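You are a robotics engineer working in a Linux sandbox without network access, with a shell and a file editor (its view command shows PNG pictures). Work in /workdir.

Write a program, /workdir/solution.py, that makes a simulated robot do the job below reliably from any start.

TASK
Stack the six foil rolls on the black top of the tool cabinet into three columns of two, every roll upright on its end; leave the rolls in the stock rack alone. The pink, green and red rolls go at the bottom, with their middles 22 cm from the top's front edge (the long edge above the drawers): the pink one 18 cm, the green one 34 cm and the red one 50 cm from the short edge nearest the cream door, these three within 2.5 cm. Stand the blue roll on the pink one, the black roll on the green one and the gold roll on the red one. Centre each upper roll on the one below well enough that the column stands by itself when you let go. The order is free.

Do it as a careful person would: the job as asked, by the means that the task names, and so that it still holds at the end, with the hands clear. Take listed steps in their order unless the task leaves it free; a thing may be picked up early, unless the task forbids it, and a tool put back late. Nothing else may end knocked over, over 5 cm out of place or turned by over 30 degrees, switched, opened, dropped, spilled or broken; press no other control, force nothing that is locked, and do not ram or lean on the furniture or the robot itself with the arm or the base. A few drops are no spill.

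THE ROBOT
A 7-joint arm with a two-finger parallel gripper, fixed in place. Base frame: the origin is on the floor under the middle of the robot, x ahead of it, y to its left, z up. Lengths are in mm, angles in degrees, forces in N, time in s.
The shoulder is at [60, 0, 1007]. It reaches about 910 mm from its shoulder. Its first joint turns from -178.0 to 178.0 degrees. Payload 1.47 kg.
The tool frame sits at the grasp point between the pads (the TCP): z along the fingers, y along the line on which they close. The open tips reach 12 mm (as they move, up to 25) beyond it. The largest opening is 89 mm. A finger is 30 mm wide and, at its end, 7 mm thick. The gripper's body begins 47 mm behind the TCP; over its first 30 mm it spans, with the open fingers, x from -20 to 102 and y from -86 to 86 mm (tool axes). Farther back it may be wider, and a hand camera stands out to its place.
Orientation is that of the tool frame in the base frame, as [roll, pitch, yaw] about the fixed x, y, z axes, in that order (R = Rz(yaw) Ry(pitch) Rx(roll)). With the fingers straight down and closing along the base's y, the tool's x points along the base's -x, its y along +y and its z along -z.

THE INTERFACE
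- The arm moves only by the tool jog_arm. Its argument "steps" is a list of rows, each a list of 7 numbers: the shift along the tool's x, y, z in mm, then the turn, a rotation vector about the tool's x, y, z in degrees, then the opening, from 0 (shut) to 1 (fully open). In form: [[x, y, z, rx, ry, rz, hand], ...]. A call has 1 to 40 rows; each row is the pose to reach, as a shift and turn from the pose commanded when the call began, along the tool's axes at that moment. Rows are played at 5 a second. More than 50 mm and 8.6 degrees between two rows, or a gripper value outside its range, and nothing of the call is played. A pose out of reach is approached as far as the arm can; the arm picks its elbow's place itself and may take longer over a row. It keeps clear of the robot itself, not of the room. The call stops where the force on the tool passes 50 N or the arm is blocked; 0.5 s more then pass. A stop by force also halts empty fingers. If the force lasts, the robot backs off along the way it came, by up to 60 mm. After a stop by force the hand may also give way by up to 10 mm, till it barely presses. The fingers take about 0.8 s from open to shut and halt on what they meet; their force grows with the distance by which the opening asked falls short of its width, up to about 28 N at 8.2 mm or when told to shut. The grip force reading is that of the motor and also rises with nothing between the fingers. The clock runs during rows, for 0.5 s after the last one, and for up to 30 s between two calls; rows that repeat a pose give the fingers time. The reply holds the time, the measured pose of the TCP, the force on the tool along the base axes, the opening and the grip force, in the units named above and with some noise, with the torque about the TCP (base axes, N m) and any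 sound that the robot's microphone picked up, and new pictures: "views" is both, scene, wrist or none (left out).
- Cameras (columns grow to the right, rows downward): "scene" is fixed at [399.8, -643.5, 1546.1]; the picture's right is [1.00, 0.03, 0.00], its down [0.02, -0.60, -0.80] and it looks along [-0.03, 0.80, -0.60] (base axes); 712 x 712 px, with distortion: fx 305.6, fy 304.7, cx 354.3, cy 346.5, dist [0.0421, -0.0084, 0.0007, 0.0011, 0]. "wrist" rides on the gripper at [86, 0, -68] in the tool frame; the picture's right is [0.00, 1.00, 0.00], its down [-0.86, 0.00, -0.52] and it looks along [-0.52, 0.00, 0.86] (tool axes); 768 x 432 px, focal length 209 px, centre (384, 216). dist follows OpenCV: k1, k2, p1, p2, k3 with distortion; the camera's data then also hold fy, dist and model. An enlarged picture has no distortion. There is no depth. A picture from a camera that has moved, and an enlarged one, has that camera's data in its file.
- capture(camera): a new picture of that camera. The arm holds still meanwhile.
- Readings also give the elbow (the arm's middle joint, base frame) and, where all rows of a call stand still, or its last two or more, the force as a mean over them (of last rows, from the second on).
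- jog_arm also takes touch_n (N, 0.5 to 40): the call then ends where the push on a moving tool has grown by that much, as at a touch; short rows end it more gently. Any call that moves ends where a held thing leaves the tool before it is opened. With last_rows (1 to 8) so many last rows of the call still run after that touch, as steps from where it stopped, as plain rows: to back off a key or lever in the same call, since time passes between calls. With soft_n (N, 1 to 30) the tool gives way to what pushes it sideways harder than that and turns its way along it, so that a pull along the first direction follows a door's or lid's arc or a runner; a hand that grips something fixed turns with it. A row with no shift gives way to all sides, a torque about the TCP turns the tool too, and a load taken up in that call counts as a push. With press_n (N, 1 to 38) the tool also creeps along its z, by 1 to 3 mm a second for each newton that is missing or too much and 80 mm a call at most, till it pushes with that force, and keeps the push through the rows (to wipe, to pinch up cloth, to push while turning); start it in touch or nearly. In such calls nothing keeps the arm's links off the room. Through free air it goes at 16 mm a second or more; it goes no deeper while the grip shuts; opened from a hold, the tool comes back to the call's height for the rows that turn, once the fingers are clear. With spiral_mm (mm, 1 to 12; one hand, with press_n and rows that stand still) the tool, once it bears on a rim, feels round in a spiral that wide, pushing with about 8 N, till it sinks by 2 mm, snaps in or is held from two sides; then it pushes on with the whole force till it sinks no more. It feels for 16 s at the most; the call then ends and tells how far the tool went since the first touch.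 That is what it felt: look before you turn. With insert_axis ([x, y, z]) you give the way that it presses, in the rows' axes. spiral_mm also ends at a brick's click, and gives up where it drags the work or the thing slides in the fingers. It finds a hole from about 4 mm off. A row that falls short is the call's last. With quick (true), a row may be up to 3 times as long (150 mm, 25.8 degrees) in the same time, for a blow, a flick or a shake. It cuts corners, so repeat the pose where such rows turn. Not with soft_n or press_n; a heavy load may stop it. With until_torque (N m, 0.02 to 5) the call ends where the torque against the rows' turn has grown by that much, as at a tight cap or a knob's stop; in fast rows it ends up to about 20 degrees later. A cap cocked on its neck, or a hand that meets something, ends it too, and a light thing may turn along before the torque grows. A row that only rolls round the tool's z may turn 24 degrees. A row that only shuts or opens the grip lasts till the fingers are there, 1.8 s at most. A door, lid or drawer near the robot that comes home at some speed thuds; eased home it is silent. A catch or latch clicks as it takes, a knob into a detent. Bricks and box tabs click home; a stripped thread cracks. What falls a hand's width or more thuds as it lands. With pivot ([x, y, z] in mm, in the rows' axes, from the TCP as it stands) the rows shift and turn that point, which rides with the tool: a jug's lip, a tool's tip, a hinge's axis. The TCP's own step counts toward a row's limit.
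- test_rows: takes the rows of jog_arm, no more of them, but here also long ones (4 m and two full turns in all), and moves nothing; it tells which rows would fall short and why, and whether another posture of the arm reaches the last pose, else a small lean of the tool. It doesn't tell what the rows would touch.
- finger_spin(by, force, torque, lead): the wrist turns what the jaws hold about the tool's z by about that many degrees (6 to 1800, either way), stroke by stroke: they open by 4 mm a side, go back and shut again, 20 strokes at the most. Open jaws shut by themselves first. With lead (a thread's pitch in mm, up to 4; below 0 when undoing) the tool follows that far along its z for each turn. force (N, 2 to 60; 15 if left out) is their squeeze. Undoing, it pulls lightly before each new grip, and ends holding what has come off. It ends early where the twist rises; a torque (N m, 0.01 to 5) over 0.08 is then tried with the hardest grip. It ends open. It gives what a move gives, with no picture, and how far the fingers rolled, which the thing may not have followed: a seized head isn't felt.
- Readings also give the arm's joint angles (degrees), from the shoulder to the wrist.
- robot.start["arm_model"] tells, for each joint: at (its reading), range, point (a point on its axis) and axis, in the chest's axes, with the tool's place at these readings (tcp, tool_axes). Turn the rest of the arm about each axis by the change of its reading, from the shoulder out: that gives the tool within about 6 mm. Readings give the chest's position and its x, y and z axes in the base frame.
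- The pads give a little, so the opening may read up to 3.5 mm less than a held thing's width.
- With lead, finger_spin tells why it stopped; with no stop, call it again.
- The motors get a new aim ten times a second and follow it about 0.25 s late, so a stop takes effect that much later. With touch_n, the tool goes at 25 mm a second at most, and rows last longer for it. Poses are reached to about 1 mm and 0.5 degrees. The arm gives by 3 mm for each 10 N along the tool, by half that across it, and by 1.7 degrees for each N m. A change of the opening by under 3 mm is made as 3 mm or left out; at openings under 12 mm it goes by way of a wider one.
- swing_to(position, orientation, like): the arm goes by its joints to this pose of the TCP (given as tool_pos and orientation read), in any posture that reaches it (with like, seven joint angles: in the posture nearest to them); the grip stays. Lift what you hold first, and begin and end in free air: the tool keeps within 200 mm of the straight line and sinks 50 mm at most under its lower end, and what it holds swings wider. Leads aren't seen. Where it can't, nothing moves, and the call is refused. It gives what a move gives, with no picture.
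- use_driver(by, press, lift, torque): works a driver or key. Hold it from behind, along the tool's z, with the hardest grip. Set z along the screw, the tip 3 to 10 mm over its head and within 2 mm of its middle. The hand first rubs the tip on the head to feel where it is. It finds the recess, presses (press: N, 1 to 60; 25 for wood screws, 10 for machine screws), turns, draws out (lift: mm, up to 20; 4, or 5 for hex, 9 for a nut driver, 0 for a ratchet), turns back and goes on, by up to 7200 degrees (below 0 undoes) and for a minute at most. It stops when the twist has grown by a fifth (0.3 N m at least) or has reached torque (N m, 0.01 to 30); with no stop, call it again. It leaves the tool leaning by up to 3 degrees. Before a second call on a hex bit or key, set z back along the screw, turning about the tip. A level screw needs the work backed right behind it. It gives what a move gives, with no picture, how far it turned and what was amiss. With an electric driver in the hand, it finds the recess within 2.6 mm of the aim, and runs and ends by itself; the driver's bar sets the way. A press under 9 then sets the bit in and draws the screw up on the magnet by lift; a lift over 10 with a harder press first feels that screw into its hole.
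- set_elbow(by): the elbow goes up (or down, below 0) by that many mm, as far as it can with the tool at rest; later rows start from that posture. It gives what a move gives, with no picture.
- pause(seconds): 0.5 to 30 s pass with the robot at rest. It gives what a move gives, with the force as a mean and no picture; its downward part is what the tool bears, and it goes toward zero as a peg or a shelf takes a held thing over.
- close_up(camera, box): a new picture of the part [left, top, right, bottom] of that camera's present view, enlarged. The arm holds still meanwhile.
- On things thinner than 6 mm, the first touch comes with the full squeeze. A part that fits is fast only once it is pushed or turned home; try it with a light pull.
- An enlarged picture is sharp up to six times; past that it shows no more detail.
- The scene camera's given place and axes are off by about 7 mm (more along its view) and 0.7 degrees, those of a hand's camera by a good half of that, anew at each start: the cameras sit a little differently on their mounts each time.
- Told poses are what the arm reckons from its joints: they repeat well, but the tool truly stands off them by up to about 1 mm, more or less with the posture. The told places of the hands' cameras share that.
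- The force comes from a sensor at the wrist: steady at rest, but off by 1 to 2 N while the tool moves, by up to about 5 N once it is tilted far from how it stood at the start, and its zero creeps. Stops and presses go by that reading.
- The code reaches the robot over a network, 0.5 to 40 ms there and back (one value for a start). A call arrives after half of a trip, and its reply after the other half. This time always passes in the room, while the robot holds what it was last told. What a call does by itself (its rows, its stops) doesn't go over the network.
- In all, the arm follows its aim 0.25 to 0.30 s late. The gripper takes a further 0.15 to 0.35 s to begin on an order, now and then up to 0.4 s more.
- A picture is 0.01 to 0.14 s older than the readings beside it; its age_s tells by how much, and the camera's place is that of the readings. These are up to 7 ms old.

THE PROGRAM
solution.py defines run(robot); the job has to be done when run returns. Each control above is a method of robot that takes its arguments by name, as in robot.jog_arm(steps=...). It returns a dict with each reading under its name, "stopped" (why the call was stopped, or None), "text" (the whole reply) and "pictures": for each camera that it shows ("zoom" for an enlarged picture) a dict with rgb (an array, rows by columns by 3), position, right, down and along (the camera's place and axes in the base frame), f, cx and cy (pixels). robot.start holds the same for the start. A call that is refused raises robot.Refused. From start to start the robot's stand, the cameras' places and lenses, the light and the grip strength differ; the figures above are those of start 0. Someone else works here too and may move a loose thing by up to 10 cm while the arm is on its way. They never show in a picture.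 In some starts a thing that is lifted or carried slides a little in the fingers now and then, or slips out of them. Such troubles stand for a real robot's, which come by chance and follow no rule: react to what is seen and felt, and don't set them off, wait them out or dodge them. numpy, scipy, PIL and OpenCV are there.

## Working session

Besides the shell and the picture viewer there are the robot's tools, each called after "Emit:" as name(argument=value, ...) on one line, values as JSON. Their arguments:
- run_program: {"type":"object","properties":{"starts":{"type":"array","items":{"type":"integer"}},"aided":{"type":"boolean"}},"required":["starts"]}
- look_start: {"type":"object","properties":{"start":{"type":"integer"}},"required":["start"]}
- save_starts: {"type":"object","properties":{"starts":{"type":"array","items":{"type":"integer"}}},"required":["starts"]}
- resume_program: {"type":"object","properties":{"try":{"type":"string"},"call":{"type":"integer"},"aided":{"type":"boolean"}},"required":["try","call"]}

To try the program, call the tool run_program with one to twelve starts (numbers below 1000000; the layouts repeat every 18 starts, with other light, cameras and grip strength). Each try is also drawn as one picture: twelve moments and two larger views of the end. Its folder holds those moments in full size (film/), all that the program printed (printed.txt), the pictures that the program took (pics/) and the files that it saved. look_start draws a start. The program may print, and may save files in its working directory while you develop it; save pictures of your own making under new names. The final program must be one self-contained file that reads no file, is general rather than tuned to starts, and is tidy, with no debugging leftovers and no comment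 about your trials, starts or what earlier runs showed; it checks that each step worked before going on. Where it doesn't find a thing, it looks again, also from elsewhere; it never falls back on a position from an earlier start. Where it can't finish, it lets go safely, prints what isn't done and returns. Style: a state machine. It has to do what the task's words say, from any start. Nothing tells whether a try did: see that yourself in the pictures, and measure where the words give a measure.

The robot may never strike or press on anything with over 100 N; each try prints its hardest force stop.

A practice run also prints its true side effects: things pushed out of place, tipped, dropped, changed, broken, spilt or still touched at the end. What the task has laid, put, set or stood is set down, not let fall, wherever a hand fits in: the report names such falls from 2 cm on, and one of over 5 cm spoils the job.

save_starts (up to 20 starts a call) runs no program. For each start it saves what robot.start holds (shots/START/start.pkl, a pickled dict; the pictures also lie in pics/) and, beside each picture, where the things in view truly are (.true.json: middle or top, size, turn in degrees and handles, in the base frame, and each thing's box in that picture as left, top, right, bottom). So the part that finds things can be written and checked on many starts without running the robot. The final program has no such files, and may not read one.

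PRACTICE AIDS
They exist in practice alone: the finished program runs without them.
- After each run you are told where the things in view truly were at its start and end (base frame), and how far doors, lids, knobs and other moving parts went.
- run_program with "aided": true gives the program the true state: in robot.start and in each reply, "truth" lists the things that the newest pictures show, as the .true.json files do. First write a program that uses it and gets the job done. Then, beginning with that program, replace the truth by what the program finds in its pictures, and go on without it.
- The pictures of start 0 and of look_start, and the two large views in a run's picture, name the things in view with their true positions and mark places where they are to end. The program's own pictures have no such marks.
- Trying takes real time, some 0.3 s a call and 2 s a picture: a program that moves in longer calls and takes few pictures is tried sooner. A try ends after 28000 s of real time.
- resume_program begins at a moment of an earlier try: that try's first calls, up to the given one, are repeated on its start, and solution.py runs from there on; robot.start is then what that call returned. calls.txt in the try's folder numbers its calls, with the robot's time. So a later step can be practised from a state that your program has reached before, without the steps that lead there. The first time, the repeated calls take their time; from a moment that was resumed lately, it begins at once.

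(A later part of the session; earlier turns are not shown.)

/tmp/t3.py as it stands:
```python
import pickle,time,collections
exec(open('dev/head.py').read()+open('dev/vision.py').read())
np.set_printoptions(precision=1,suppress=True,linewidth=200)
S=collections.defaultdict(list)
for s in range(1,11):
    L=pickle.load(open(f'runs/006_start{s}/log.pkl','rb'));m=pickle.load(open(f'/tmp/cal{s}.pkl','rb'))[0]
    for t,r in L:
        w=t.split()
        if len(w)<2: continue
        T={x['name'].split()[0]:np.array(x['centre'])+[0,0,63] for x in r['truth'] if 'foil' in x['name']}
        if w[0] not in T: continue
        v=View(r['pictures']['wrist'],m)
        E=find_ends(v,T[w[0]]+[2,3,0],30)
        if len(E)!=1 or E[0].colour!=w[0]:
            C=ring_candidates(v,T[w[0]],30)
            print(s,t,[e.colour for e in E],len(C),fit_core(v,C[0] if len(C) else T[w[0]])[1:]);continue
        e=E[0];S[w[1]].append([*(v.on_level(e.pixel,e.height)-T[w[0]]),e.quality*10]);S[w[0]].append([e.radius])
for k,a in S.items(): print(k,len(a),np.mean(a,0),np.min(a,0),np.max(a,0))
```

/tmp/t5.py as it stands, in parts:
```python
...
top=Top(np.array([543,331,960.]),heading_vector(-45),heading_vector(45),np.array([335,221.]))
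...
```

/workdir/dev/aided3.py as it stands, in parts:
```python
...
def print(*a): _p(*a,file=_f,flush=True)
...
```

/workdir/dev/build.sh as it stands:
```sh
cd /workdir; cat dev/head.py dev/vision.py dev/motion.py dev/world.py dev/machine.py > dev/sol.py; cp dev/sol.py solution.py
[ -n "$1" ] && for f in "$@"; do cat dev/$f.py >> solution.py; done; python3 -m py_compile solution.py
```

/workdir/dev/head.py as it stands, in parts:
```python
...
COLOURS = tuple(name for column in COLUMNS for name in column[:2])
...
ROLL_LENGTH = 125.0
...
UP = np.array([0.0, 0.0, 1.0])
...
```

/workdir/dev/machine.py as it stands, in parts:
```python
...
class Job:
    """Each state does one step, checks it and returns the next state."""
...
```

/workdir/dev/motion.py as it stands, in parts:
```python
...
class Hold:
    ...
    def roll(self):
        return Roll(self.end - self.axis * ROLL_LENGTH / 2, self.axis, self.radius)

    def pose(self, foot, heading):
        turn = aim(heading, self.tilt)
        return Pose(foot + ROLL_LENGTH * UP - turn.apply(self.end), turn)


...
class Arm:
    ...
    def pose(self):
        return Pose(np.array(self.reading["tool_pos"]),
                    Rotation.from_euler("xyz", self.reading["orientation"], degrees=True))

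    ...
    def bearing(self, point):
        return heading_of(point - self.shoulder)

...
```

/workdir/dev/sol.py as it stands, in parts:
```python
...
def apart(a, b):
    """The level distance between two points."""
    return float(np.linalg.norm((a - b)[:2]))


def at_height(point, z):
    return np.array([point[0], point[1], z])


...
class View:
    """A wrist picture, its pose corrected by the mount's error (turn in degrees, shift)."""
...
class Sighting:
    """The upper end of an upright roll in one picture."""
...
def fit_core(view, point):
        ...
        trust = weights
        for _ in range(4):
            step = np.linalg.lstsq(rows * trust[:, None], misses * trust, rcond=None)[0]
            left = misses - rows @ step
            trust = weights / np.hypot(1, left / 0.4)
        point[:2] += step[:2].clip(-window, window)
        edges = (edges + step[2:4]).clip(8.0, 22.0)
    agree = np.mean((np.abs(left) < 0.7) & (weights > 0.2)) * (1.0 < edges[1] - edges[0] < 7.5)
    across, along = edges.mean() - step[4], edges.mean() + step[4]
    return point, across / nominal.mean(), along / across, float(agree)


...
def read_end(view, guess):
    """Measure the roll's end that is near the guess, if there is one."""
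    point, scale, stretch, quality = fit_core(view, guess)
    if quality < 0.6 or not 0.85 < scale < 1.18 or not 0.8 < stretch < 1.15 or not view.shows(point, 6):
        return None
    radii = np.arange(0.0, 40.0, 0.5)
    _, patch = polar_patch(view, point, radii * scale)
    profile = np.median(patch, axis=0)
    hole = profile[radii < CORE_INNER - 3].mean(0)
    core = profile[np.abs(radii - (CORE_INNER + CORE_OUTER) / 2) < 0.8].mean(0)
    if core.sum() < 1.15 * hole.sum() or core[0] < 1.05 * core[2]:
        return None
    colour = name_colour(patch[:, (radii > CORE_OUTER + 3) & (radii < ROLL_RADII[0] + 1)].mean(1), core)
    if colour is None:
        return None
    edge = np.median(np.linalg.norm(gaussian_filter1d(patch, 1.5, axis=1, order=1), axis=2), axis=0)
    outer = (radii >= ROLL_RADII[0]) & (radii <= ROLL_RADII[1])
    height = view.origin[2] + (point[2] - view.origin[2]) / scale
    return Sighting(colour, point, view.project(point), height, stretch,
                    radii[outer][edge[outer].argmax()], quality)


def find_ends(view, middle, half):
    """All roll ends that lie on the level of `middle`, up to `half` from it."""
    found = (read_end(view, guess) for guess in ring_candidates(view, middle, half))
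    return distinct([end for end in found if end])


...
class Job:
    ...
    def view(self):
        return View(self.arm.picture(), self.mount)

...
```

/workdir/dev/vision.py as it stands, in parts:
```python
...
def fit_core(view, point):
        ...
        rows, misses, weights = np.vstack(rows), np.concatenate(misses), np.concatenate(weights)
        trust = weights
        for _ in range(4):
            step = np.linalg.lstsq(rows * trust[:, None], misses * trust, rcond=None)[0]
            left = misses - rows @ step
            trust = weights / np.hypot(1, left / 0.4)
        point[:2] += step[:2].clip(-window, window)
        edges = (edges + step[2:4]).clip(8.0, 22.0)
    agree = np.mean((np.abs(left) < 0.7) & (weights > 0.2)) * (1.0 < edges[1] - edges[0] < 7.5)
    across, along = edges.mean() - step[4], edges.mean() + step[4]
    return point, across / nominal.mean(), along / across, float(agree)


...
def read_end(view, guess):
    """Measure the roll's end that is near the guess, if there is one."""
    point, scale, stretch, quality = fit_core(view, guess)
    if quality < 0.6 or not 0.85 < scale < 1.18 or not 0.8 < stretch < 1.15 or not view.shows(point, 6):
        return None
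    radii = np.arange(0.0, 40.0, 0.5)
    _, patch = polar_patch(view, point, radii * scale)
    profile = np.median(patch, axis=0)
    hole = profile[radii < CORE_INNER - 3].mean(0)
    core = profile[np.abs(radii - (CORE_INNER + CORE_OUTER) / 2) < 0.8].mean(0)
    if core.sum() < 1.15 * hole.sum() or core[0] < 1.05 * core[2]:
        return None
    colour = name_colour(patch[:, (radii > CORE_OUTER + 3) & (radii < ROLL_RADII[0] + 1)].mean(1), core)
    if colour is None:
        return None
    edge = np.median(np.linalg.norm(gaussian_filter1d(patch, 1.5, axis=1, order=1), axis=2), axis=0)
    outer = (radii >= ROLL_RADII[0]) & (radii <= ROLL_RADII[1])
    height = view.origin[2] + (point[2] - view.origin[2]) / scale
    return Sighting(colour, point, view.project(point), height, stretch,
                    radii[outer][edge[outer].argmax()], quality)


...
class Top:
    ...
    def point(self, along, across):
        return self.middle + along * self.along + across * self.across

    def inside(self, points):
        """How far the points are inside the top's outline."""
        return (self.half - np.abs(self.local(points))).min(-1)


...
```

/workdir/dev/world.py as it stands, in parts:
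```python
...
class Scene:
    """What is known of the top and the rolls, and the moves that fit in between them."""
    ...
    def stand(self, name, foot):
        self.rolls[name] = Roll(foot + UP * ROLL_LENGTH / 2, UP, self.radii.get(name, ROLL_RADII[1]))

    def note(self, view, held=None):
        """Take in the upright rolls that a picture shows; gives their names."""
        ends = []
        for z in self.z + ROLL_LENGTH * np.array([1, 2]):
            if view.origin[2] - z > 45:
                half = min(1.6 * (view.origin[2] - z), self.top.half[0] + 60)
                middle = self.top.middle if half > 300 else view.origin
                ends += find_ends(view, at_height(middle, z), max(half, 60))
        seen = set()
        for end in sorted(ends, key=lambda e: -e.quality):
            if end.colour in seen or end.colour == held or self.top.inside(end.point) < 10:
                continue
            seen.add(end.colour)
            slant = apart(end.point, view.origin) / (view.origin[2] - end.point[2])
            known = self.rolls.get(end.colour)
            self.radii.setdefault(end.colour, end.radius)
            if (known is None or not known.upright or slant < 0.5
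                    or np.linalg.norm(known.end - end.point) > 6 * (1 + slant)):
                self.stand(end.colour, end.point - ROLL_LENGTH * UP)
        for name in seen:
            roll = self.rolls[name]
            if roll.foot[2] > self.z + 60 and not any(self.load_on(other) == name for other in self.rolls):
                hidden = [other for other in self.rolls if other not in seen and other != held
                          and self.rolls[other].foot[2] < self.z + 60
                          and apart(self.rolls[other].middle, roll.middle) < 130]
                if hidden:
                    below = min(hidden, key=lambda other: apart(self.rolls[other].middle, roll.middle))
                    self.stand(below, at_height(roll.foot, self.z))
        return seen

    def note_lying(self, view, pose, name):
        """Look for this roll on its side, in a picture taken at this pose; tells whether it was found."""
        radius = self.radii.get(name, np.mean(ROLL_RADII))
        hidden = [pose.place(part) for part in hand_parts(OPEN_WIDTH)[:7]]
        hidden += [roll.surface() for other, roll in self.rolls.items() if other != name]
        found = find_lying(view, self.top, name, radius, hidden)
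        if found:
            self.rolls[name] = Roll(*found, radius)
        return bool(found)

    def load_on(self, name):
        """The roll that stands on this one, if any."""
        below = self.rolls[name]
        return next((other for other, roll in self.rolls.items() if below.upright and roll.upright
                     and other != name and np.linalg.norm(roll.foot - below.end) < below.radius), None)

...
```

```bash
cd /workdir && cat > dev/trace.py <<'EOF'


import time as _t, pickle as _pk, copy as _cp
_log = open("trace.txt", "w")
_rec = []
_truth = {}
def _say(*a):
    with np.printoptions(precision=1, suppress=True, linewidth=250, legacy="1.25"):
        print(*a, file=_log, flush=True)
def _slim(r):
    r = dict(r)
    if "pictures" in r:
        r["pictures"] = {k: dict(p, rgb=cv2.imencode(".png", p["rgb"])[1]) for k, p in r["pictures"].items()}
    return r
class _Recorder:
    def __init__(self, robot):
        self._r = robot; self.start = robot.start; self.Refused = robot.Refused
        _rec.append(("start", {}, _slim(robot.start)))
    def __getattr__(self, name):
        def call(**k):
            try:
                r = getattr(self._r, name)(**k)
            except self.Refused as e:
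                _rec.append((name, k, str(e))); raise
            _rec.append((name, k, _slim(r)))
            for t in r.get("truth") or []:
                if "foil roll" in t.get("name", "") and "middle" in t and t["name"].split()[0] in COLOURS and len(t["name"].split()) == 3:
                    _truth[t["name"].split()[0]] = np.array(t["middle"])
            if r.get("stopped") and "touch" not in str(r["stopped"]): _say("   stopped", r["stopped"])
            if r.get("sound"): _say("   sound", r["sound"])
            return r
        return call
_note = Scene.note
def _note2(self, view, *a, **k):
    before = {n: r.middle for n, r in self.rolls.items()}
    seen = _note(self, view, *a, **k)
    for n, r in self.rolls.items():
        if n not in before or np.linalg.norm(r.middle - before[n]) > 5:
            _say("     note#%d" % (len(_rec) - 1), n, before.get(n), "->", r.middle, "true", _truth.get(n))
    return seen
Scene.note = _note2
def _wrap(name):
    f = getattr(Job, name)
    def g(self):
        t = _t.process_time()
        try:
            return f(self)
        except Exception as e:
            _say("  !!", repr(e)); raise
        finally:
            m = self.move
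            _say("#%d" % len(_rec), name, self.arm.reading["clock"], "cpu %.1f" % (_t.process_time() - t), self.arm.pose.point, "w", self.arm.width,
                 *((m.name, "tilt %.1f depth %.1f" % (m.hold.tilt, m.hold.depth), m.hold.end, "h %.0f" % (self.arm.heading - self.arm.bearing(self.arm.pose.point)), m.goal) if m and m.hold and name != "survey" else ()))
            if self.scene and name in ("survey", "measure"):
                _say("   ", self.mount, self.scene.top.middle, self.scene.top.half, {k: (r.middle, r.radius) if r.upright else (r.middle, r.axis) for k, r in self.scene.rolls.items()})
    g.__name__ = name
    setattr(Job, name, g)
for _n in "find_rolls measure survey plan approach grasp carry set_down approach_lying stand_up recover".split():
    _wrap(_n)
def run(robot):
    try:
        Job(_Recorder(robot)).run()
    finally:
        _pk.dump(_rec, open("rec.pkl", "wb"))
EOF
cat > dev/replay.py <<'EOF'
"""Offline replay of a recorded try."""
import pickle, cv2, numpy as np
class End(BaseException): pass
def fat(r):
    if isinstance(r, str): return r
    r = dict(r)
    if "pictures" in r:
        r["pictures"] = {k: dict(p, rgb=cv2.imdecode(p["rgb"], cv2.IMREAD_COLOR)) for k, p in r["pictures"].items()}
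    return r
def load(folder): return pickle.load(open(folder + "/rec.pkl", "rb"))
class Replay:
    class Refused(Exception): pass
    def __init__(self, folder, until=None):
        self.rec = load(folder); self.start = fat(self.rec[0][2]); self.k = 1; self.until = until or len(self.rec)
    def __getattr__(self, name):
        def call(**k):
            if self.k >= self.until: raise End()
            n, kk, r = self.rec[self.k]
            if n != name: print("replay diverges at", self.k, n, name); raise End()
            self.k += 1
            if isinstance(r, str): raise self.Refused(r)
            return fat(r)
        return call
EOF
python3 -c "import numpy; print(numpy.__version__)"; python3 - <<'EOF'
import pickle
l=pickle.load(open('/workdir/runs/005_start0/log.pkl','rb'))
r=l[3][1]; print(r.keys()); print(r['truth'][:9])
EOF
df -h /workdir | tail -1; nproc
```

```text
2.3.5
dict_keys(['stopped', 'text', 'clock', 'tool_pos', 'orientation', 'force', 'moment', 'gripper_width', 'grip_force', 'joint angles', 'elbow', 'chest position', 'chest axes', 'truth', 'pictures', 'taken', '2.00 times; it has an f, cx and cy of its own'])
[{'name': 'pink foil roll', 'centre': [502.0, 247.0, 1022.0], 'size': [67.0, 67.0, 125.0], 'yaw': 45.0, 'tilt': 0, 'foot_top_z': [960.0, 1085.0]}, {'name': 'tool cabinet top', 'top': [437.0, 508.0, 960.0], 'size': [656.0, 436.0], 'yaw': -45.0}, {'name': 'blue foil roll', 'centre': [615.0, 290.0, 1022.0], 'size': [57.0, 57.0, 125.0], 'yaw': 45.0, 'tilt': 0, 'foot_top_z': [960.0, 1085.0]}, {'name': 'green foil roll', 'centre': [382.0, 353.0, 1022.0], 'size': [60.0, 60.0, 125.0], 'yaw': 45.0, 'tilt': 0, 'foot_top_z': [960.0, 1085.0]}, {'name': 'black foil roll', 'centre': [283.0, 452.0, 1022.0], 'size': [51.0, 51.0, 125.0], 'yaw': 45.0, 'tilt':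 0, 'foot_top_z': [960.0, 1085.0]}, {'name': 'red foil roll', 'centre': [177.0, 573.0, 1022.0], 'size': [61.0, 61.0, 125.0], 'yaw': 45.0, 'tilt': 0, 'foot_top_z': [960.0, 1085.0]}, {'name': 'gold foil roll', 'centre': [219.0, 686.0, 1022.0], 'size': [52.0, 52.0, 125.0], 'yaw': 45.0, 'tilt': 0, 'foot_top_z': [960.0, 1085.0]}]
/dev/vda        252G  2.6G   79G   4% /
2
```

```bash
cd /workdir && cat > /tmp/t6.py <<'EOF'
import sys, json, glob, pickle; sys.path.insert(0,'/workdir/dev')
from sol import *
from PIL import Image
np.set_printoptions(precision=1,suppress=True,linewidth=200)
mount=np.array([.3,0,.2,3.7,-2.1,7.6])
fs=sorted(glob.glob('/workdir/runs/008_start100/pics/*_wrist.png'))
print(json.load(open(fs[3][:-4]+'.json')).keys())
for f in fs[8:45]:
    j=json.load(open(f[:-4]+'.json')); p=dict(j,rgb=np.array(Image.open(f).convert('RGB')))
    v=View(p,mount); out=[]
    for z in (1085.6,1210.6):
        if v.origin[2]-z>45:
            half=min(1.6*(v.origin[2]-z),397); mid=np.array([475,472,0]) if half>300 else v.origin
            for e in find_ends(v,at_height(mid,z),max(half,60)): out.append(f"{e.colour}{e.point} h{e.height:.0f} q{e.quality:.2f}")
    print(f[-13:-10],v.origin,' | '.join(out))
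EOF
python3 /tmp/t6.py
```

```text
dict_keys(['position', 'right', 'down', 'along', 'f', 'cx', 'cy', 'age_s'])
022 [ 366.8  361.3 1448. ] black[ 319.8  418.  1085.6] h1081 q1.00 | blue[ 653.9  255.3 1085.6] h1082 q1.00 | red[ 213.1  538.4 1085.6] h1081 q1.00 | green[ 419.3  318.7 1085.6] h1078 q1.00 | pink[ 540.2  212.5 1085.6] h1076 q1.00 | gold[ 255.4  652.3 1085.6] h1078 q1.00
024 [ 447.4  337.8 1314. ] red[ 212.   538.3 1085.6] h1084 q1.00 | blue[ 653.5  254.9 1085.6] h1084 q1.00 | gold[ 254.1  652.5 1085.6] h1084 q1.00 | green[ 418.5  318.4 1085.6] h1083 q1.00 | pink[ 539.7  212.  1085.6] h1081 q1.00 | black[ 318.8  417.8 1085.6] h1083 q0.71 | black[ 487.3  283.3 1210.6] h1207 q0.67
027 [ 446.6  338.7 1231.1] blue[ 654.3  254.1 1085.6] h1086 q1.00 | black[ 318.2  417.6 1085.6] h1085 q1.00 | green[ 418.1  317.8 1085.6] h1086 q1.00 | pink[ 539.8  211.2 1085.6] h1084 q1.00
030 [ 446.5  337.6 1155.8] green[ 417.6  318.  1085.6] h1086 q0.92
033 [ 446.4  337.7 1155.8] green[ 418.2  317.4 1085.6] h1086 q0.90
035 [ 445.8  337.8 1185.9] black[ 317.5  417.8 1085.6] h1086 q1.00 | pink[ 539.6  211.  1085.6] h1085 q1.00
037 [ 497.3  488.8 1185.2] 
038 [ 497.3  488.7 1185.2] 
042 [ 497.   490.  1155.6] green[ 471.4  465.8 1085.6] h1086 q0.89
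046 [ 496.7  489.3 1230.8] green[ 472.1  465.9 1085.6] h1085 q1.00
049 [ 225.1  570.5 1314.7] green[ 473.8  466.9 1085.6] h1083 q1.00 | red[ 213.   537.8 1085.6] h1084 q1.00 | gold[ 255.6  652.  1085.6] h1077 q0.99 | black[ 219.6  555.7 1210.6] h1199 q0.84
055 [ 573.7  224.1 1368.7] black[ 318.9  416.8 1085.6] h1084 q1.00 | blue[ 652.8  254.7 1085.6] h1084 q1.00 | red[ 212.5  536.8 1085.6] h1083 q1.00 | green[ 471.9  466.8 1085.6] h1082 q1.00 | pink[ 539.1  211.6 1085.6] h1076 q1.00
057 [ 572.   220.8 1313.5] black[ 318.4  416.8 1085.6] h1085 q1.00 | blue[ 652.6  254.4 1085.6] h1084 q1.00 | green[ 471.5  466.8 1085.6] h1083 q1.00 | pink[ 538.7  211.4 1085.6] h1079 q0.99 | black[ 557.   216.6 1210.6] h1214 q0.89
059 [ 572.7  222.1 1233.5] blue[ 652.8  254.9 1085.6] h1085 q1.00 | pink[ 538.1  211.5 1085.6] h1085 q0.89
063 [ 571.6  221.3 1158.4] pink[ 538.1  211.4 1085.6] h1085 q0.88
065 [ 570.5  221.8 1159.8] pink[ 538.3  210.9 1085.6] h1086 q0.89
067 [ 570.9  221.8 1188.3] blue[ 652.9  254.8 1085.6] h1086 q1.00
070 [ 615.6  367.9 1190.1] blue[ 652.8  253.  1085.6] h1086 q1.00 | green[ 470.7  467.  1085.6] h1086 q1.00
071 [ 615.8  367.7 1190.1] blue[ 652.9  253.1 1085.6] h1086 q1.00 | green[ 470.8  467.  1085.6] h1086 q1.00
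074 [ 614.8  369.4 1159.3] pink[ 584.1  352.7 1085.6] h1086 q0.93 | blue[ 652.7  252.7 1085.6] h1086 q0.91
078 [ 614.7  369.2 1234.5] blue[ 652.6  253.4 1085.6] h1085 q1.00 | green[ 471.2  466.5 1085.6] h1085 q1.00 | pink[ 584.4  352.5 1085.6] h1087 q0.75
082 [ 226.4  571.3 1313.8] green[ 473.8  466.8 1085.6] h1083 q1.00 | red[ 213.   537.7 1085.6] h1083 q1.00 | gold[ 255.6  651.9 1085.6] h1077 q1.00 | black[ 220.4  556.1 1210.6] h1196 q0.79
085 [ 233.1  587.7 1369.2] green[ 473.5  466.9 1085.6] h1082 q1.00 | red[ 213.2  537.8 1085.6] h1081 q1.00 | pink[ 586.4  353.7 1085.6] h1080 q1.00 | gold[ 255.6  651.7 1085.6] h1075 q1.00 | black[ 245.6  623.4 1210.6] h1210 q0.96
088 [ 203.3  570.7 1368.8] black[ 319.6  417.6 1085.6] h1083 q1.00 | red[ 213.   538.1 1085.6] h1081 q1.00 | gold[ 255.5  652.  1085.6] h1069 q1.00 | black[ 232.4  616.  1210.6] h1210 q0.99
090 [ 226.4  569.8 1314.2] green[ 473.8  466.9 1085.6] h1084 q1.00 | red[ 213.1  537.8 1085.6] h1083 q1.00 | gold[ 255.7  652.  1085.6] h1078 q1.00
092 [ 225.4  569.6 1230.7] red[ 213.   537.5 1085.6] h1085 q1.00 | gold[ 255.7  652.  1085.6] h1085 q1.00
096 [ 226.1  568.4 1155.1] red[ 212.7  536.8 1085.6] h1086 q0.90
098 [ 226.1  568.8 1155.8] red[ 213.4  537.2 1085.6] h1086 q0.89
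101 [ 227.2  569.2 1186.1] gold[ 255.9  652.6 1085.6] h1086 q1.00
103 [ 376.9  607.7 1185.5] gold[ 253.9  651.2 1085.6] h1085 q1.00 | green[ 473.3  465.2 1085.6] h1086 q0.72
104 [ 376.8  607.7 1185.6] gold[ 253.9  651.2 1085.6] h1085 q1.00 | green[ 473.4  465.1 1085.6] h1086 q0.72
108 [ 377.2  607.7 1155.7] red[ 358.6  578.9 1085.6] h1086 q0.91
111 [ 377.4  607.3 1230.9] green[ 473.4  465.6 1085.6] h1085 q1.00 | red[ 359.   579.2 1085.6] h1085 q1.00 | gold[ 254.6  651.  1085.6] h1083 q1.00
116 [ 340.7  444.  1312.2] black[ 319.2  417.4 1085.6] h1083 q1.00 | blue[ 653.8  254.4 1085.6] h1084 q1.00 | green[ 473.   467.  1085.6] h1084 q1.00 | red[ 358.9  580.5 1085.6] h1085 q1.00 | pink[ 586.3  353.5 1085.6] h1082 q1.00 | gold[ 254.7  652.1 1085.6] h1083 q1.00 | black[ 450.6  403.4 1210.6] h1214 q0.88
118 [ 341.9  443.6 1227. ] red[ 358.8  581.2 1085.6] h1086 q1.00 | black[ 319.   417.2 1085.6] h1085 q1.00 | green[ 473.5  467.2 1085.6] h1085 q1.00 | gold[ 254.1  653.2 1085.6] h1085 q1.00
122 [ 340.3  444.7 1152.6] black[ 318.7  416.6 1085.6] h1086 q0.90
124 [ 340.5  445.4 1153.2] black[ 319.1  416.5 1085.6] h1086 q0.90
```

```bash
cd /workdir && cat > /tmp/t7.py <<'EOF'
import sys, json, glob, pickle; sys.path.insert(0,'/workdir/dev')
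src=open('/workdir/dev/sol.py').read().replace("    across, along = edges.mean()","    global TH; TH=(edges[1]-edges[0], np.linalg.norm(point - view.origin) / view.focal)\n    across, along = edges.mean()").replace("    return Sighting(colour, point,","    LOG[tuple(point)]=TH+(core/core.max(),)\n    return Sighting(colour, point,")
LOG={}
exec(src)
from PIL import Image
np.set_printoptions(precision=2,suppress=True,linewidth=200)
mount=np.array([.3,0,.2,3.7,-2.1,7.6])
fs=sorted(glob.glob('/workdir/runs/008_start100/pics/*_wrist.png'))
T=[];F=[]
for f in fs[8:110]:
    j=json.load(open(f[:-4]+'.json')); p=dict(j,rgb=np.array(Image.open(f).convert('RGB')))
    v=View(p,mount); out=[]
    for z in (1085.6,1210.6):
        if v.origin[2]-z>45:
            half=min(1.6*(v.origin[2]-z),397); mid=np.array([475,472,0]) if half>300 else v.origin
            for e in find_ends(v,at_height(mid,z),max(half,60)):
                th,px,c=LOG[tuple(e.point)]
                false=e.colour=='black' and z>1200 and apart(e.point,np.array([473,468,0]))>15
                (F if false else T).append((th,px,*c))
T=np.array(T);F=np.array(F)
for lo,hi in ((0,.5),(.5,.8),(.8,1.2),(1.2,1.6),(1.6,3)):
    for n,A in (('true',T),('false',F)):
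        a=A[(A[:,1]>=lo)&(A[:,1]<hi)]
        if len(a): print(lo,hi,n,len(a),np.percentile(a[:,0],[0,50,100]),a[:,2:].min(0),a[:,2:].max(0))
EOF
python3 /tmp/t7.py
```

```text
0 0.5 true 26 [2.95 3.   3.09] [1.   0.75 0.51] [1.   0.8  0.57]
0 0.5 false 2 [1.37 2.04 2.7 ] [1.   0.13 0.2 ] [1.   0.63 0.73]
0.5 0.8 true 30 [2.94 3.24 4.14] [1.   0.77 0.55] [1.   0.8  0.58]
0.5 0.8 false 22 [1.26 1.36 2.36] [1.   0.14 0.21] [1.   0.82 0.76]
0.8 1.2 true 34 [2.53 3.11 3.56] [1.   0.78 0.56] [1.   0.84 0.68]
0.8 1.2 false 1 [1.56 1.56 1.56] [1.   0.63 0.72] [1.   0.63 0.72]
1.2 1.6 true 78 [2.56 3.36 3.68] [1.   0.76 0.57] [1.   0.85 0.74]
1.6 3 true 59 [3.14 3.53 4.04] [1.   0.77 0.59] [1.   0.89 0.8 ]
```

```bash
cd /workdir && python3 - <<'EOF'
import re
p='dev/vision.py'; s=open(p).read()
s=s.replace("(1.0 < edges[1] - edges[0] < 7.5)","(2.2 < edges[1] - edges[0] < 5.2)")
s=s.replace("if core.sum() < 1.15 * hole.sum() or core[0] < 1.05 * core[2]:","if core.sum() < 1.15 * hole.sum() or core[0] < 1.05 * core[2] or core[1] < 0.97 * core[2]:")
open(p,'w').write(s)
p='dev/world.py'; s=open(p).read()
a=s.index("        seen = set()\n        for end in sorted(ends"); b=s.index("    def note_lying")
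s=s[:a]+'''        seen = set()
        for end in sorted(ends, key=lambda e: (round(e.point[2]), -e.quality)):
            name, foot = end.colour, end.point - ROLL_LENGTH * UP
            if name in seen or name == held or self.top.inside(foot) < 10:
                continue
            slant = apart(foot, view.origin) / (view.origin[2] - end.point[2])
            known = self.rolls.get(name)
            bearer = next((other for other in self.rolls if self.load_on(other) == name), None)
            if foot[2] > self.z + ROLL_LENGTH / 2 and not any(
                    np.linalg.norm(roll.end - foot) < roll.radius for roll in self.rolls.values()):
                if bearer is None or bearer in seen:
                    continue
                self.stand(bearer, at_height(foot, self.z))
            seen.add(name)
            self.radii.setdefault(name, end.radius)
            if (known is None or not known.upright or slant < 0.5
                    or np.linalg.norm(known.foot - foot) > 6 * (1 + slant)):
                self.stand(name, foot)
        return seen

'''+s[b:]
open(p,'w').write(s)
p='dev/trace.py'; s=open(p).read()
s=s.replace('"middle" in t and','"centre" in t and').replace('np.array(t["middle"])','np.array(t["centre"])')
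open(p,'w').write(s)
EOF
sh dev/build.sh trace; cat /tmp/t5.py; python3 /tmp/t7.py
```

```text
import pickle,sys,types;sys.path.insert(0,'dev')
from sol import *
np.set_printoptions(precision=1,suppress=True,linewidth=200)
leans=[]
for s in range(1,11):
    L=pickle.load(open(f'runs/006_start{s}/log.pkl','rb'));m=pickle.load(open(f'/tmp/cal{s}.pkl','rb'))[0]
    J=Job(types.SimpleNamespace(start=L[0][1]))
    for t,r in L:
        w=t.split()
        if len(w)<2 or w[1] not in('down','shut','lift','raise','carry','lower'): continue
        x=[x for x in r['truth'] if x['name'].startswith(w[0])][0]
        J.arm.reading=r;J.move=Move(w[0],Hold.planned(35,30,9.3),0,None)
        h=J.see_hold(View(r['pictures']['wrist'],m))
        if h is None: print(s,t,None);continue
        p=J.arm.pose.place(h.roll.middle)
        if x['tilt']>0 or h.tilt!=35: print(s,t,x['tilt'],round(h.tilt-35,1),p-x['centre'])
L=pickle.load(open('runs/007_start17/log.pkl','rb'))
arm=Arm(types.SimpleNamespace(start=L[0][1]));print(arm.shoulder,arm.span,arm.wrist_back,arm.wrist_aside)
top=Top(np.array([543,331,960.]),heading_vector(-45),heading_vector(45),np.array([335,221.]))
for t,r in L:
    if 'lying' not in t: continue
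    T={x['name'].split()[0]:x for x in r['truth'] if 'foil' in x['name']}
    arm.reading=r
    for n,x in T.items():
        if x['tilt']<45: continue
        sc=Scene(arm,top,1,{k:Roll(np.array(y['centre']),UP if y['tilt']<45 else heading_vector(y['yaw']-90),y['size'][0]/2) for k,y in T.items()})
        ok=sc.note_lying(View(r['pictures']['wrist'],np.zeros(6)),arm.pose,n)
        print(t,n,ok and (sc.rolls[n].middle-x['centre'],round((heading_of(sc.rolls[n].axis)-x['yaw'])%180-90)),end='; ')
    print()
0 0.5 true 26 [2.95 3.   3.09] [1.   0.75 0.51] [1.   0.8  0.57]Traceback (most recent call last):
  File "/tmp/t7.py", line 23, in <module>
    a=A[(A[:,1]>=lo)&(A[:,1]<hi)]
         ~^^^^^
IndexError: too many indices for array: array is 1-dimensional, but 2 were indexed
```

```bash
cd /workdir && python3 /tmp/t5.py 2>&1 | cut -c1-220; timeout 500 python3 /tmp/t3.py 2>&1 | tail -30 | cut -c1-200
```

```text
1 red lower 1 0 [ 0.3 -2.   2. ]
1 black raise 3 -3.5 [-0.2 -1.   2.1]
1 black carry 5 -5.1 [-0.6 -1.2  2. ]
1 black lower 4 -4.6 [-0.7 -1.4  2.3]
1 gold down 0 -2.0 [0.7 0.8 3. ]
2 pink carry 1 0 [-1.5 -0.7 -0.3]
3 black lift 1 0 [-0.7 -0.3 -2.2]
3 gold carry 1 0 [ 0.3 -0.5 -2.5]
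4 gold lift 0 18.9 [ -4.6 -21.8   5.4]
5 green lift 1 0 [ 1.  -1.   1.1]
5 blue carry 1 0 [ 0.5 -0.5  1.2]
5 black carry 1 0 [ 0.3 -0.7  0.7]
6 pink carry 1 0 [-0.3 -1.6  0.8]
6 blue lift 1 0 [-0.3 -1.2  1.5]
6 black raise 3 -3.7 [1.1 0.2 1.9]
6 black carry 3 -3.6 [1.  0.4 1.9]
6 black lower 3 -3.6 [ 0.9 -0.1  1.3]
7 green carry 1 0 [ 0.7 -0.8  0.2]
8 black raise 1 0 [ 1.3 -1.9 -1.4]
8 black carry 1 0 [ 1.3 -2.8 -1.3]
9 green carry 1 0 [0.2 0.3 1.3]
9 pink carry 1 0 [-0.3  0.8  1.4]
9 black lift 1 0 [ 0.1 -0.1  1.3]
9 gold lift 1 0 [-0.7 -0.3  1.3]
9 gold lower 1 0 [ 0.4 -0.1  1.2]
10 red carry 1 0 [0.  0.9 0.9]
10 black raise 3 -4.0 [0.9 1.3 1.1]
10 black carry 3 -3.9 [0.2 1.  0.5]
10 black lower 3 -3.9 [0.6 1.5 0.3]
10 gold raise 1 0 [-1. -0.  1.]
[  60.    -0.1 1007. ] 648.8390028155841 246.79371000000006 75.98865291114194
black lying black (array([-0.4, 21.8,  0.5]), -13); 
black lying black (array([-0.8, 21.3,  0.5]), -13); 
black lying black (array([-1. , 21.4,  0.5]), -13); 
green lying green (array([-5.4, -1.9,  0. ]), 0); green lying black (array([215.2, -55. ,   0.5]), -76); 
green lying green (array([-5.4, -1.9,  0. ]), 0); green lying black (array([216.7, -56.2,   0.5]), -75); 
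green lying green (array([-5.5, -2.1,  0. ]), 1); green lying black (array([215.1, -54.7,   0.5]), -76); 
red lying green (array([  9.2, -11.5,   0. ]), 5); red lying black (array([181.6, -65.1,   0.5]), -8); red lying red (array([-4.6, -4.9,  0.5]), 1); 
red lying green (array([  9.2, -11.3,   0. ]), 5); red lying black (array([180.7, -65.8,   0.5]), -7); red lying red (array([-4.5, -5. ,  0.5]), 0); 
red lying green (array([  9.3, -11.7,   0. ]), 5); red lying black (array([182.3, -66.2,   0.5]), -8); red lying red (array([-4.5, -4.8,  0.5]), 1); 
lying overview green (array([11.7,  5.2,  0. ]), 0); lying overview black (array([4.9, 0.8, 0.5]), -3); lying overview red (array([2. , 6.1, 0.5]), 1); 
lying overview green (array([17.2,  0.7,  0. ]), -1); lying overview black (array([ 1.8, 11.1,  0.5]), -7); lying overview red (array([5.9, 4.2, 0.5]), 0); 
lying overview green (array([7.9, 6.3, 0. ]), 1); lying overview black (array([3.8, 0.3, 0.5]), 0); lying overview red (array([-0.5, 14.4,  0.5]), 5); 
over 60 [-0.2 -0.9 -5.7 10. ] [ -2.2  -3.2 -13.1   9.5] [ 1.5  1.3 -0.6 10. ]
red 80 [30.9] [30.5] [32.]
near 60 [ 0.1 -0.6 -1.5  9.8] [-1.8 -3.  -6.5  8.5] [ 2.3  1.2  1.  10. ]
down 60 [ 0.  -0.6  0.4  9.1] [-2.1 -3.  -2.7  8.5] [2.2 1.1 2.6 9.5]
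shut 60 [-0.  -0.7  0.   8.9] [-2.1 -3.1 -3.8  7.8] [2.1 1.1 2.4 9.4]
lift 60 [-0.2 -0.7 -0.1  8.9] [-2.1 -3.2 -3.2  7.9] [2.4 0.9 2.7 9.3]
carry 60 [-0.3 -1.  -0.1  9.1] [-4.6 -5.6 -3.3  8.6] [1.5 1.1 2.3 9.9]
lower 60 [ 0.  -0.9 -0.5  9.1] [-4.1 -5.  -3.8  8.8] [ 2.   1.   1.6 10. ]
back 60 [ 0.1 -0.6 -1.2  9.9] [-1.7 -3.  -5.6  9.3] [ 1.9  1.   1.3 10. ]
green 80 [30.6] [30.] [31.5]
pink 80 [34.4] [34.] [36.]
blue 90 [29.1] [28.5] [30.]
raise 30 [-0.2 -1.  -0.1  8.9] [-2.  -4.3 -3.6  8.6] [1.8 1.2 1.8 9.4]
black 90 [25.5] [24.5] [26.5]
gold 90 [26.7] [26.5] [28.]
```

Emit:
run_program(starts=[101,102,103], aided=true)

```text
start 101: the program ran to its end; ended at 224 s after 168 calls; force stops 0; side effects: none; picture: runs/009_start101/film.png
truly, at the start (base frame, mm): pink foil roll middle [608.0, 71.0, 1022.0], turned 45.0 degrees; tool cabinet top top [543.0, 331.0, 960.0], turned -45.0 degrees; blue foil roll middle [721.0, 113.0, 1022.0], turned 45.0 degrees; green foil roll middle [488.0, 177.0, 1022.0], turned 45.0 degrees; black foil roll middle [389.0, 276.0, 1022.0], turned 45.0 degrees; red foil roll middle [283.0, 396.0, 1022.0], turned 45.0 degrees; gold foil roll middle [325.0, 509.0, 1022.0], turned 45.0 degrees
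truly, at the end (base frame, mm): pink foil roll middle [652.0, 213.0, 1022.0], turned 57.0 degrees; blue foil roll middle [652.0, 214.0, 1147.0], turned 15.0 degrees; green foil roll middle [539.0, 326.0, 1022.0], turned 57.0 degrees; black foil roll middle [538.0, 326.0, 1147.0], turned 39.0 degrees; red foil roll middle [426.0, 440.0, 1022.0], turned 34.0 degrees; gold foil roll middle [427.0, 440.0, 1147.0], turned 45.0 degrees
truly, parts that move: top tool cabinet drawer slides from 0 (shut) to 375 (open) mm: 0 at the start, 0 to 0 on the way, 0 at the end
Done: the three columns stand, and the hand is clear.

start 102: the program ran to its end; ended at 238 s after 177 calls; force stops 0; side effects: none; picture: runs/009_start102/film.png
truly, at the start (base frame, mm): pink foil roll middle [502.0, 177.0, 1022.0], turned 45.0 degrees; tool cabinet top top [437.0, 437.0, 960.0], turned -45.0 degrees; blue foil roll middle [615.0, 219.0, 1022.0], turned 45.0 degrees; green foil roll middle [382.0, 283.0, 1022.0], turned 45.0 degrees; black foil roll middle [283.0, 382.0, 1022.0], turned 45.0 degrees; red foil roll middle [177.0, 502.0, 1022.0], turned 45.0 degrees; gold foil roll middle [219.0, 615.0, 1022.0], turned 45.0 degrees; top tool cabinet drawer middle [367.0, 367.0, 872.0], slid to 0.0 (shut 0.0, open 375.0)
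truly, at the end (base frame, mm): pink foil roll middle [547.0, 320.0, 1022.0], turned 56.0 degrees; blue foil roll middle [547.0, 321.0, 1147.0], turned 32.0 degrees; green foil roll middle [433.0, 433.0, 1022.0], turned 53.0 degrees; black foil roll middle [432.0, 433.0, 1147.0], turned 35.0 degrees; red foil roll middle [319.0, 547.0, 1022.0], turned 33.0 degrees; gold foil roll middle [319.0, 547.0, 1147.0], turned 56.0 degrees
truly, parts that move: top tool cabinet drawer slides from 0 (shut) to 375 (open) mm: 0 at the start, 0 to 0 on the way, 0 at the end
The green roll lies on its side.
Trouble in set_down: the pink roll does not stand where it was put
The green roll lies on its side.
The black roll lies on its side.
Done: the three columns stand, and the hand is clear.

start 103: the program ran to its end; ended at 208 s after 159 calls; force stops 0; side effects: none; picture: runs/009_start103/film.png
truly, at the start (base frame, mm): pink foil roll middle [537.0, 212.0, 1022.0], turned 45.0 degrees; tool cabinet top top [472.0, 472.0, 960.0], turned -45.0 degrees; blue foil roll middle [651.0, 254.0, 1022.0], turned 45.0 degrees; green foil roll middle [417.0, 318.0, 1022.0], turned 45.0 degrees; black foil roll middle [318.0, 417.0, 1022.0], turned 45.0 degrees; red foil roll middle [212.0, 537.0, 1022.0], turned 45.0 degrees; gold foil roll middle [255.0, 650.0, 1022.0], turned 45.0 degrees
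truly, at the end (base frame, mm): pink foil roll middle [582.0, 353.0, 1022.0], turned 55.0 degrees; blue foil roll middle [582.0, 353.0, 1147.0], turned 30.0 degrees; green foil roll middle [469.0, 466.0, 1022.0], turned 52.0 degrees; black foil roll middle [469.0, 466.0, 1147.0], turned 35.0 degrees; red foil roll middle [356.0, 580.0, 1022.0], turned 34.0 degrees; gold foil roll middle [355.0, 580.0, 1147.0], turned 60.0 degrees
truly, parts that move: top tool cabinet drawer slides from 0 (shut) to 375 (open) mm: 0 at the start, 0 to 0 on the way, 0 at the end; second tool cabinet drawer slides from 0 (shut) to 375 (open) mm: 0 at the start, 0 to 0 on the way, 0 at the end; third tool cabinet drawer slides from 0 (shut) to 375 (open) mm: 0 at the start, 0 to 0 on the way, 0 at the end
Done: the three columns stand, and the hand is clear.
```

```bash
cd /workdir && cut -c1-420 runs/009_start102/trace.txt; grep -h "note#\|!!\|stopped\|sound" runs/009_start101/trace.txt runs/009_start103/trace.txt; awk '{print $2,$5}' runs/009_start101/trace.txt | grep -v "^\[" | sort -k2 -n -r | head -4
```

```text
#4 find_rolls 4.4 cpu 4.2 [ 242.4  333.  1306.9] w 88.7
#16 measure 23.8 cpu 4.3 [ 297.9  283.6 1351.4] w 88.7
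    [ 0.   0.  -0.1  0.6 -4.1  3. ] [436.1 436.4 961. ] [334.9 220.3] {'pink': (array([ 501.8,  177.6, 1023.5]), 35.0), 'blue': (array([ 614.6,  220.1, 1023.5]), 28.0), 'green': (array([ 381.7,  283.4, 1023.5]), 31.5), 'black': (array([ 282.7,  382.2, 1023.5]), 25.5), 'red': (array([ 176.7,  502.3, 1023.5]), 30.5), 'gold': (array([ 219. ,  615.3, 1023.5]), 26.5)}
#25 survey 40.5 cpu 3.4 [ 407.2  407.3 1351.5] w 88.7
    [ 0.   0.  -0.1  0.6 -4.1  3. ] [436.1 436.4 961. ] [334.9 220.3] {'pink': (array([ 501.6,  177.2, 1023.5]), 35.0), 'blue': (array([ 614.6,  220.1, 1023.5]), 28.0), 'black': (array([ 282.5,  382.2, 1023.5]), 25.5), 'red': (array([ 176.7,  502.3, 1023.5]), 30.5), 'gold': (array([ 218.8,  615.4, 1023.5]), 26.5), 'green': (array([377.5, 263.5, 992.5]), array([ 0., -1.,  0.]))}
#25 plan 40.5 cpu 0.0 [ 407.2  407.3 1351.5] w 88.7
     note#26 green [377.5 263.5 992.5] -> [ 381.6  283.2 1023.5] true [ 382.  283. 1022.]
#27 approach_lying 44.2 cpu 0.5 [ 322.8  218.4 1216.8] w 88.7
#27 plan 44.2 cpu 0.0 [ 322.8  218.4 1216.8] w 88.7 green tilt 35.0 depth 28.0 [ 16.1   0.  -22.9] h -0 [432.3 432.7 961. ]
#31 approach 48.5 cpu 0.9 [ 381.4  283.1 1133.3] w 88.7 green tilt 35.0 depth 28.0 [ 16.1   0.  -22.9] h 0 [432.3 432.7 961. ]
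#37 grasp 56.6 cpu 0.2 [ 381.9  282.5 1087.4] w 60.0 green tilt 35.0 depth 26.9 [ 15.1  -0.2 -22.3] h -0 [432.3 432.7 961. ]
#42 carry 61.0 cpu 0.6 [ 433.   432.8 1089. ] w 60.0 green tilt 35.0 depth 27.1 [ 15.2  -0.1 -22.4] h 0 [432.3 432.7 961. ]
   stopped stopped in row 13: the force on the tool changed by as much as was asked; the commanded pose now lies on the row's line, as far along as the tool got
#48 set_down 69.1 cpu 0.4 [ 432.7  432.8 1132.5] w 88.4 green tilt 35.0 depth 27.1 [ 15.3   0.1 -22.4] h -0 [432.3 432.7 961. ]
#48 plan 69.1 cpu 0.0 [ 432.7  432.8 1132.5] w 88.4 pink tilt 35.0 depth 25.5 [ 14.7   0.  -20.9] h -0 [545.5 319.6 961. ]
#53 approach 75.8 cpu 0.7 [ 501.6  176.8 1135.4] w 88.4 pink tilt 35.0 depth 25.5 [ 14.7   0.  -20.9] h 0 [545.5 319.6 961. ]
#59 grasp 83.7 cpu 0.3 [ 501.4  176.1 1090.3] w 66.7 pink tilt 35.0 depth 24.1 [ 14.   -0.3 -19.6] h 0 [545.5 319.6 961. ]
#63 carry 86.8 cpu 0.6 [ 545.7  319.  1091.4] w 66.7 pink tilt 35.0 depth 23.8 [ 14.   -0.1 -19.3] h -0 [545.5 319.6 961. ]
   stopped stopped in row 13: the force on the tool changed by as much as was asked; the commanded pose now lies on the row's line, as far along as the tool got
  !! Trouble('the pink roll does not stand where it was put')
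#69 set_down 95.3 cpu 0.3 [ 545.3  319.5 1135.7] w 88.7 pink tilt 35.0 depth 24.0 [ 14.4  -0.4 -19.2] h 0 [545.5 319.6 961. ]
#72 recover 99.2 cpu 0.0 [ 545.8  319.5 1216.7] w 88.7 pink tilt 35.0 depth 24.0 [ 14.4  -0.4 -19.2] h 0 [545.5 319.6 961. ]
#80 survey 111.8 cpu 3.6 [ 408.4  408.2 1351.2] w 88.7
    [ 0.   0.  -0.1  0.6 -4.1  3. ] [436.1 436.4 961. ] [334.9 220.3] {'pink': (array([ 546.4,  320.4, 1023.5]), 35.0), 'blue': (array([ 614.6,  219.8, 1023.5]), 28.0), 'red': (array([ 176.7,  502.3, 1023.5]), 30.5), 'gold': (array([ 218.8,  615.4, 1023.5]), 26.5), 'green': (array([431.8, 427.9, 992.5]), array([-0.2, -1. ,  0. ])), 'black': (array([275.8, 381.8, 986.5]), array([0.9, 0.5, 0. ]))}
#80 plan 111.8 cpu 0.0 [ 408.4  408.2 1351.2] w 88.7
     note#81 green [431.8 427.9 992.5] -> [ 432.8  433.3 1023.5] true [ 433.  433. 1022.]
     note#81 black [275.8 381.8 986.5] -> [ 282.9  382.  1023.5] true [ 283.  382. 1022.]
#82 approach_lying 115.2 cpu 0.6 [ 385.7  374.4 1216.3] w 88.7
#82 plan 115.2 cpu 0.0 [ 385.7  374.4 1216.3] w 88.7 red tilt 35.0 depth 28.7 [ 16.5   0.  -23.5] h 0 [319.1 545.7 961. ]
#86 approach 120.5 cpu 0.7 [ 176.8  502.7 1132.4] w 88.7 red tilt 35.0 depth 28.7 [ 16.5   0.  -23.5] h 0 [319.1 545.7 961. ]
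#92 grasp 128.3 cpu 0.2 [ 176.9  502.6 1087.3] w 60.9 red tilt 35.0 depth 27.4 [ 15.7  -0.1 -22.4] h -0 [319.1 545.7 961. ]
#96 carry 131.3 cpu 0.6 [ 319.5  546.  1089.1] w 60.9 red tilt 35.0 depth 26.9 [ 14.8  -0.2 -22.5] h 0 [319.1 545.7 961. ]
   stopped stopped in row 13: the force on the tool changed by as much as was asked; the commanded pose now lies on the row's line, as far along as the tool got
#102 set_down 139.5 cpu 0.3 [ 318.8  546.4 1132.8] w 88.4 red tilt 35.0 depth 27.1 [ 14.8  -0.1 -22.7] h -0 [319.1 545.7 961. ]
#102 plan 139.5 cpu 0.0 [ 318.8  546.4 1132.8] w 88.4 black tilt 35.0 depth 32.2 [ 18.5   0.  -26.4] h -0 [ 432.8  433.3 1086. ]
#108 approach 146.7 cpu 0.7 [ 282.8  382.3 1128.6] w 88.4 black tilt 35.0 depth 32.2 [ 18.5   0.  -26.4] h -0 [ 432.8  433.3 1086. ]
#114 grasp 154.4 cpu 0.2 [ 282.9  382.1 1084.2] w 48.7 black tilt 35.0 depth 31.4 [ 17.5   0.3 -26.2] h -0 [ 432.8  433.3 1086. ]
#121 carry 161.8 cpu 1.5 [ 433.4  433.5 1210.1] w 48.7 black tilt 35.0 depth 31.2 [ 17.6   0.6 -25.8] h -0 [ 432.6  433.1 1086. ]
   stopped stopped in row 13: the force on the tool changed by as much as was asked; the commanded pose now lies on the row's line, as far along as the tool got
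#127 set_down 170.3 cpu 0.5 [ 432.2  433.8 1253.2] w 88.4 black tilt 35.0 depth 31.2 [ 17.6   0.  -25.8] h -0 [ 432.6  433.1 1086. ]
#127 plan 170.3 cpu 0.0 [ 432.2  433.8 1253.2] w 88.4 blue tilt 35.0 depth 30.4 [ 17.5   0.  -24.9] h -0 [ 546.4  320.4 1086. ]
#132 approach 177.0 cpu 0.5 [ 614.7  219.9 1130.4] w 88.4 blue tilt 35.0 depth 30.4 [ 17.5   0.  -24.9] h 25 [ 546.4  320.4 1086. ]
#138 grasp 184.7 cpu 0.2 [ 616.   218.8 1085.9] w 57.1 blue tilt 35.0 depth 28.2 [ 15.7   0.3 -23.5] h 25 [ 546.4  320.4 1086. ]
#145 carry 192.5 cpu 1.2 [ 546.7  320.9 1212.4] w 57.1 blue tilt 35.0 depth 28.4 [ 16.    0.2 -23.5] h -0 [ 546.5  320.5 1086. ]
   stopped stopped in row 13: the force on the tool changed by as much as was asked; the commanded pose now lies on the row's line, as far along as the tool got
#151 set_down 200.9 cpu 0.4 [ 546.9  320.7 1256.2] w 88.7 blue tilt 35.0 depth 28.4 [ 15.8   0.2 -23.6] h 0 [ 546.5  320.5 1086. ]
#151 plan 200.9 cpu 0.0 [ 546.9  320.7 1256.2] w 88.7 gold tilt 35.0 depth 31.5 [ 18.1   0.  -25.8] h 0 [ 319.3  546.9 1086. ]
#156 approach 208.7 cpu 0.7 [ 219.4  615.7 1130.2] w 88.7 gold tilt 35.0 depth 31.5 [ 18.1   0.  -25.8] h -25 [ 319.3  546.9 1086. ]
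#162 grasp 216.7 cpu 0.2 [ 219.4  615.  1084. ] w 51.9 gold tilt 35.0 depth 30.0 [ 16.7   0.6 -24.9] h -25 [ 319.3  546.9 1086. ]
#169 carry 224.6 cpu 1.2 [ 319.1  546.9 1211.3] w 51.6 gold tilt 35.0 depth 29.7 [ 17.2   0.3 -24.2] h -0 [ 319.1  546.8 1086. ]
   stopped stopped in row 13: the force on the tool changed by as much as was asked; the commanded pose now lies on the row's line, as far along as the tool got
#175 set_down 233.2 cpu 0.5 [ 318.5  546.9 1254.7] w 88.7 gold tilt 35.0 depth 29.2 [ 16.8   0.5 -23.9] h 0 [ 319.1  546.8 1086. ]
#175 plan 233.2 cpu 0.0 [ 318.5  546.9 1254.7] w 88.7 gold tilt 35.0 depth 29.2 [ 16.8   0.5 -23.9] h 0 [ 319.1  546.8 1086. ]
#178 survey 237.6 cpu 0.6 [ 301.2  302.2 1352.2] w 88.7
    [ 0.   0.  -0.1  0.6 -4.1  3. ] [436.1 436.4 961. ] [334.9 220.3] {'pink': (array([ 546.5,  320.5, 1023.5]), 35.0), 'blue': (array([ 546.6,  321.1, 1148.5]), 28.0), 'red': (array([ 319.1,  546.8, 1023.5]), 30.5), 'gold': (array([ 318.4,  547.5, 1148.5]), 26.5), 'green': (array([ 432.6,  433.1, 1023.5]), 31.5), 'black': (array([ 432.4,  433.8, 1148.5]), 25.5)}
#178 plan 237.6 cpu 0.0 [ 301.2  302.2 1352.2] w 88.7 gold tilt 35.0 depth 29.2 [ 16.8   0.5 -23.9] h -0 [ 319.1  546.8 1086. ]
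   stopped stopped in row 13: the force on the tool changed by as much as was asked; the commanded pose now lies on the row's line, as far along as the tool got
   stopped stopped in row 13: the force on the tool changed by as much as was asked; the commanded pose now lies on the row's line, as far along as the tool got
   stopped stopped in row 12: the force on the tool changed by as much as was asked; the commanded pose now lies on the row's line, as far along as the tool got
   stopped stopped in row 13: the force on the tool changed by as much as was asked; the commanded pose now lies on the row's line, as far along as the tool got
   stopped stopped in row 13: the force on the tool changed by as much as was asked; the commanded pose now lies on the row's line, as far along as the tool got
   stopped stopped in row 13: the force on the tool changed by as much as was asked; the commanded pose now lies on the row's line, as far along as the tool got
   stopped stopped in row 13: the force on the tool changed by as much as was asked; the commanded pose now lies on the row's line, as far along as the tool got
   stopped stopped in row 13: the force on the tool changed by as much as was asked; the commanded pose now lies on the row's line, as far along as the tool got
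   stopped stopped in row 13: the force on the tool changed by as much as was asked; the commanded pose now lies on the row's line, as far along as the tool got
   stopped stopped in row 13: the force on the tool changed by as much as was asked; the commanded pose now lies on the row's line, as far along as the tool got
   stopped stopped in row 13: the force on the tool changed by as much as was asked; the commanded pose now lies on the row's line, as far along as the tool got
   stopped stopped in row 13: the force on the tool changed by as much as was asked; the commanded pose now lies on the row's line, as far along as the tool got
stopped 13:
stopped 13:
stopped 13:
stopped 13:
```

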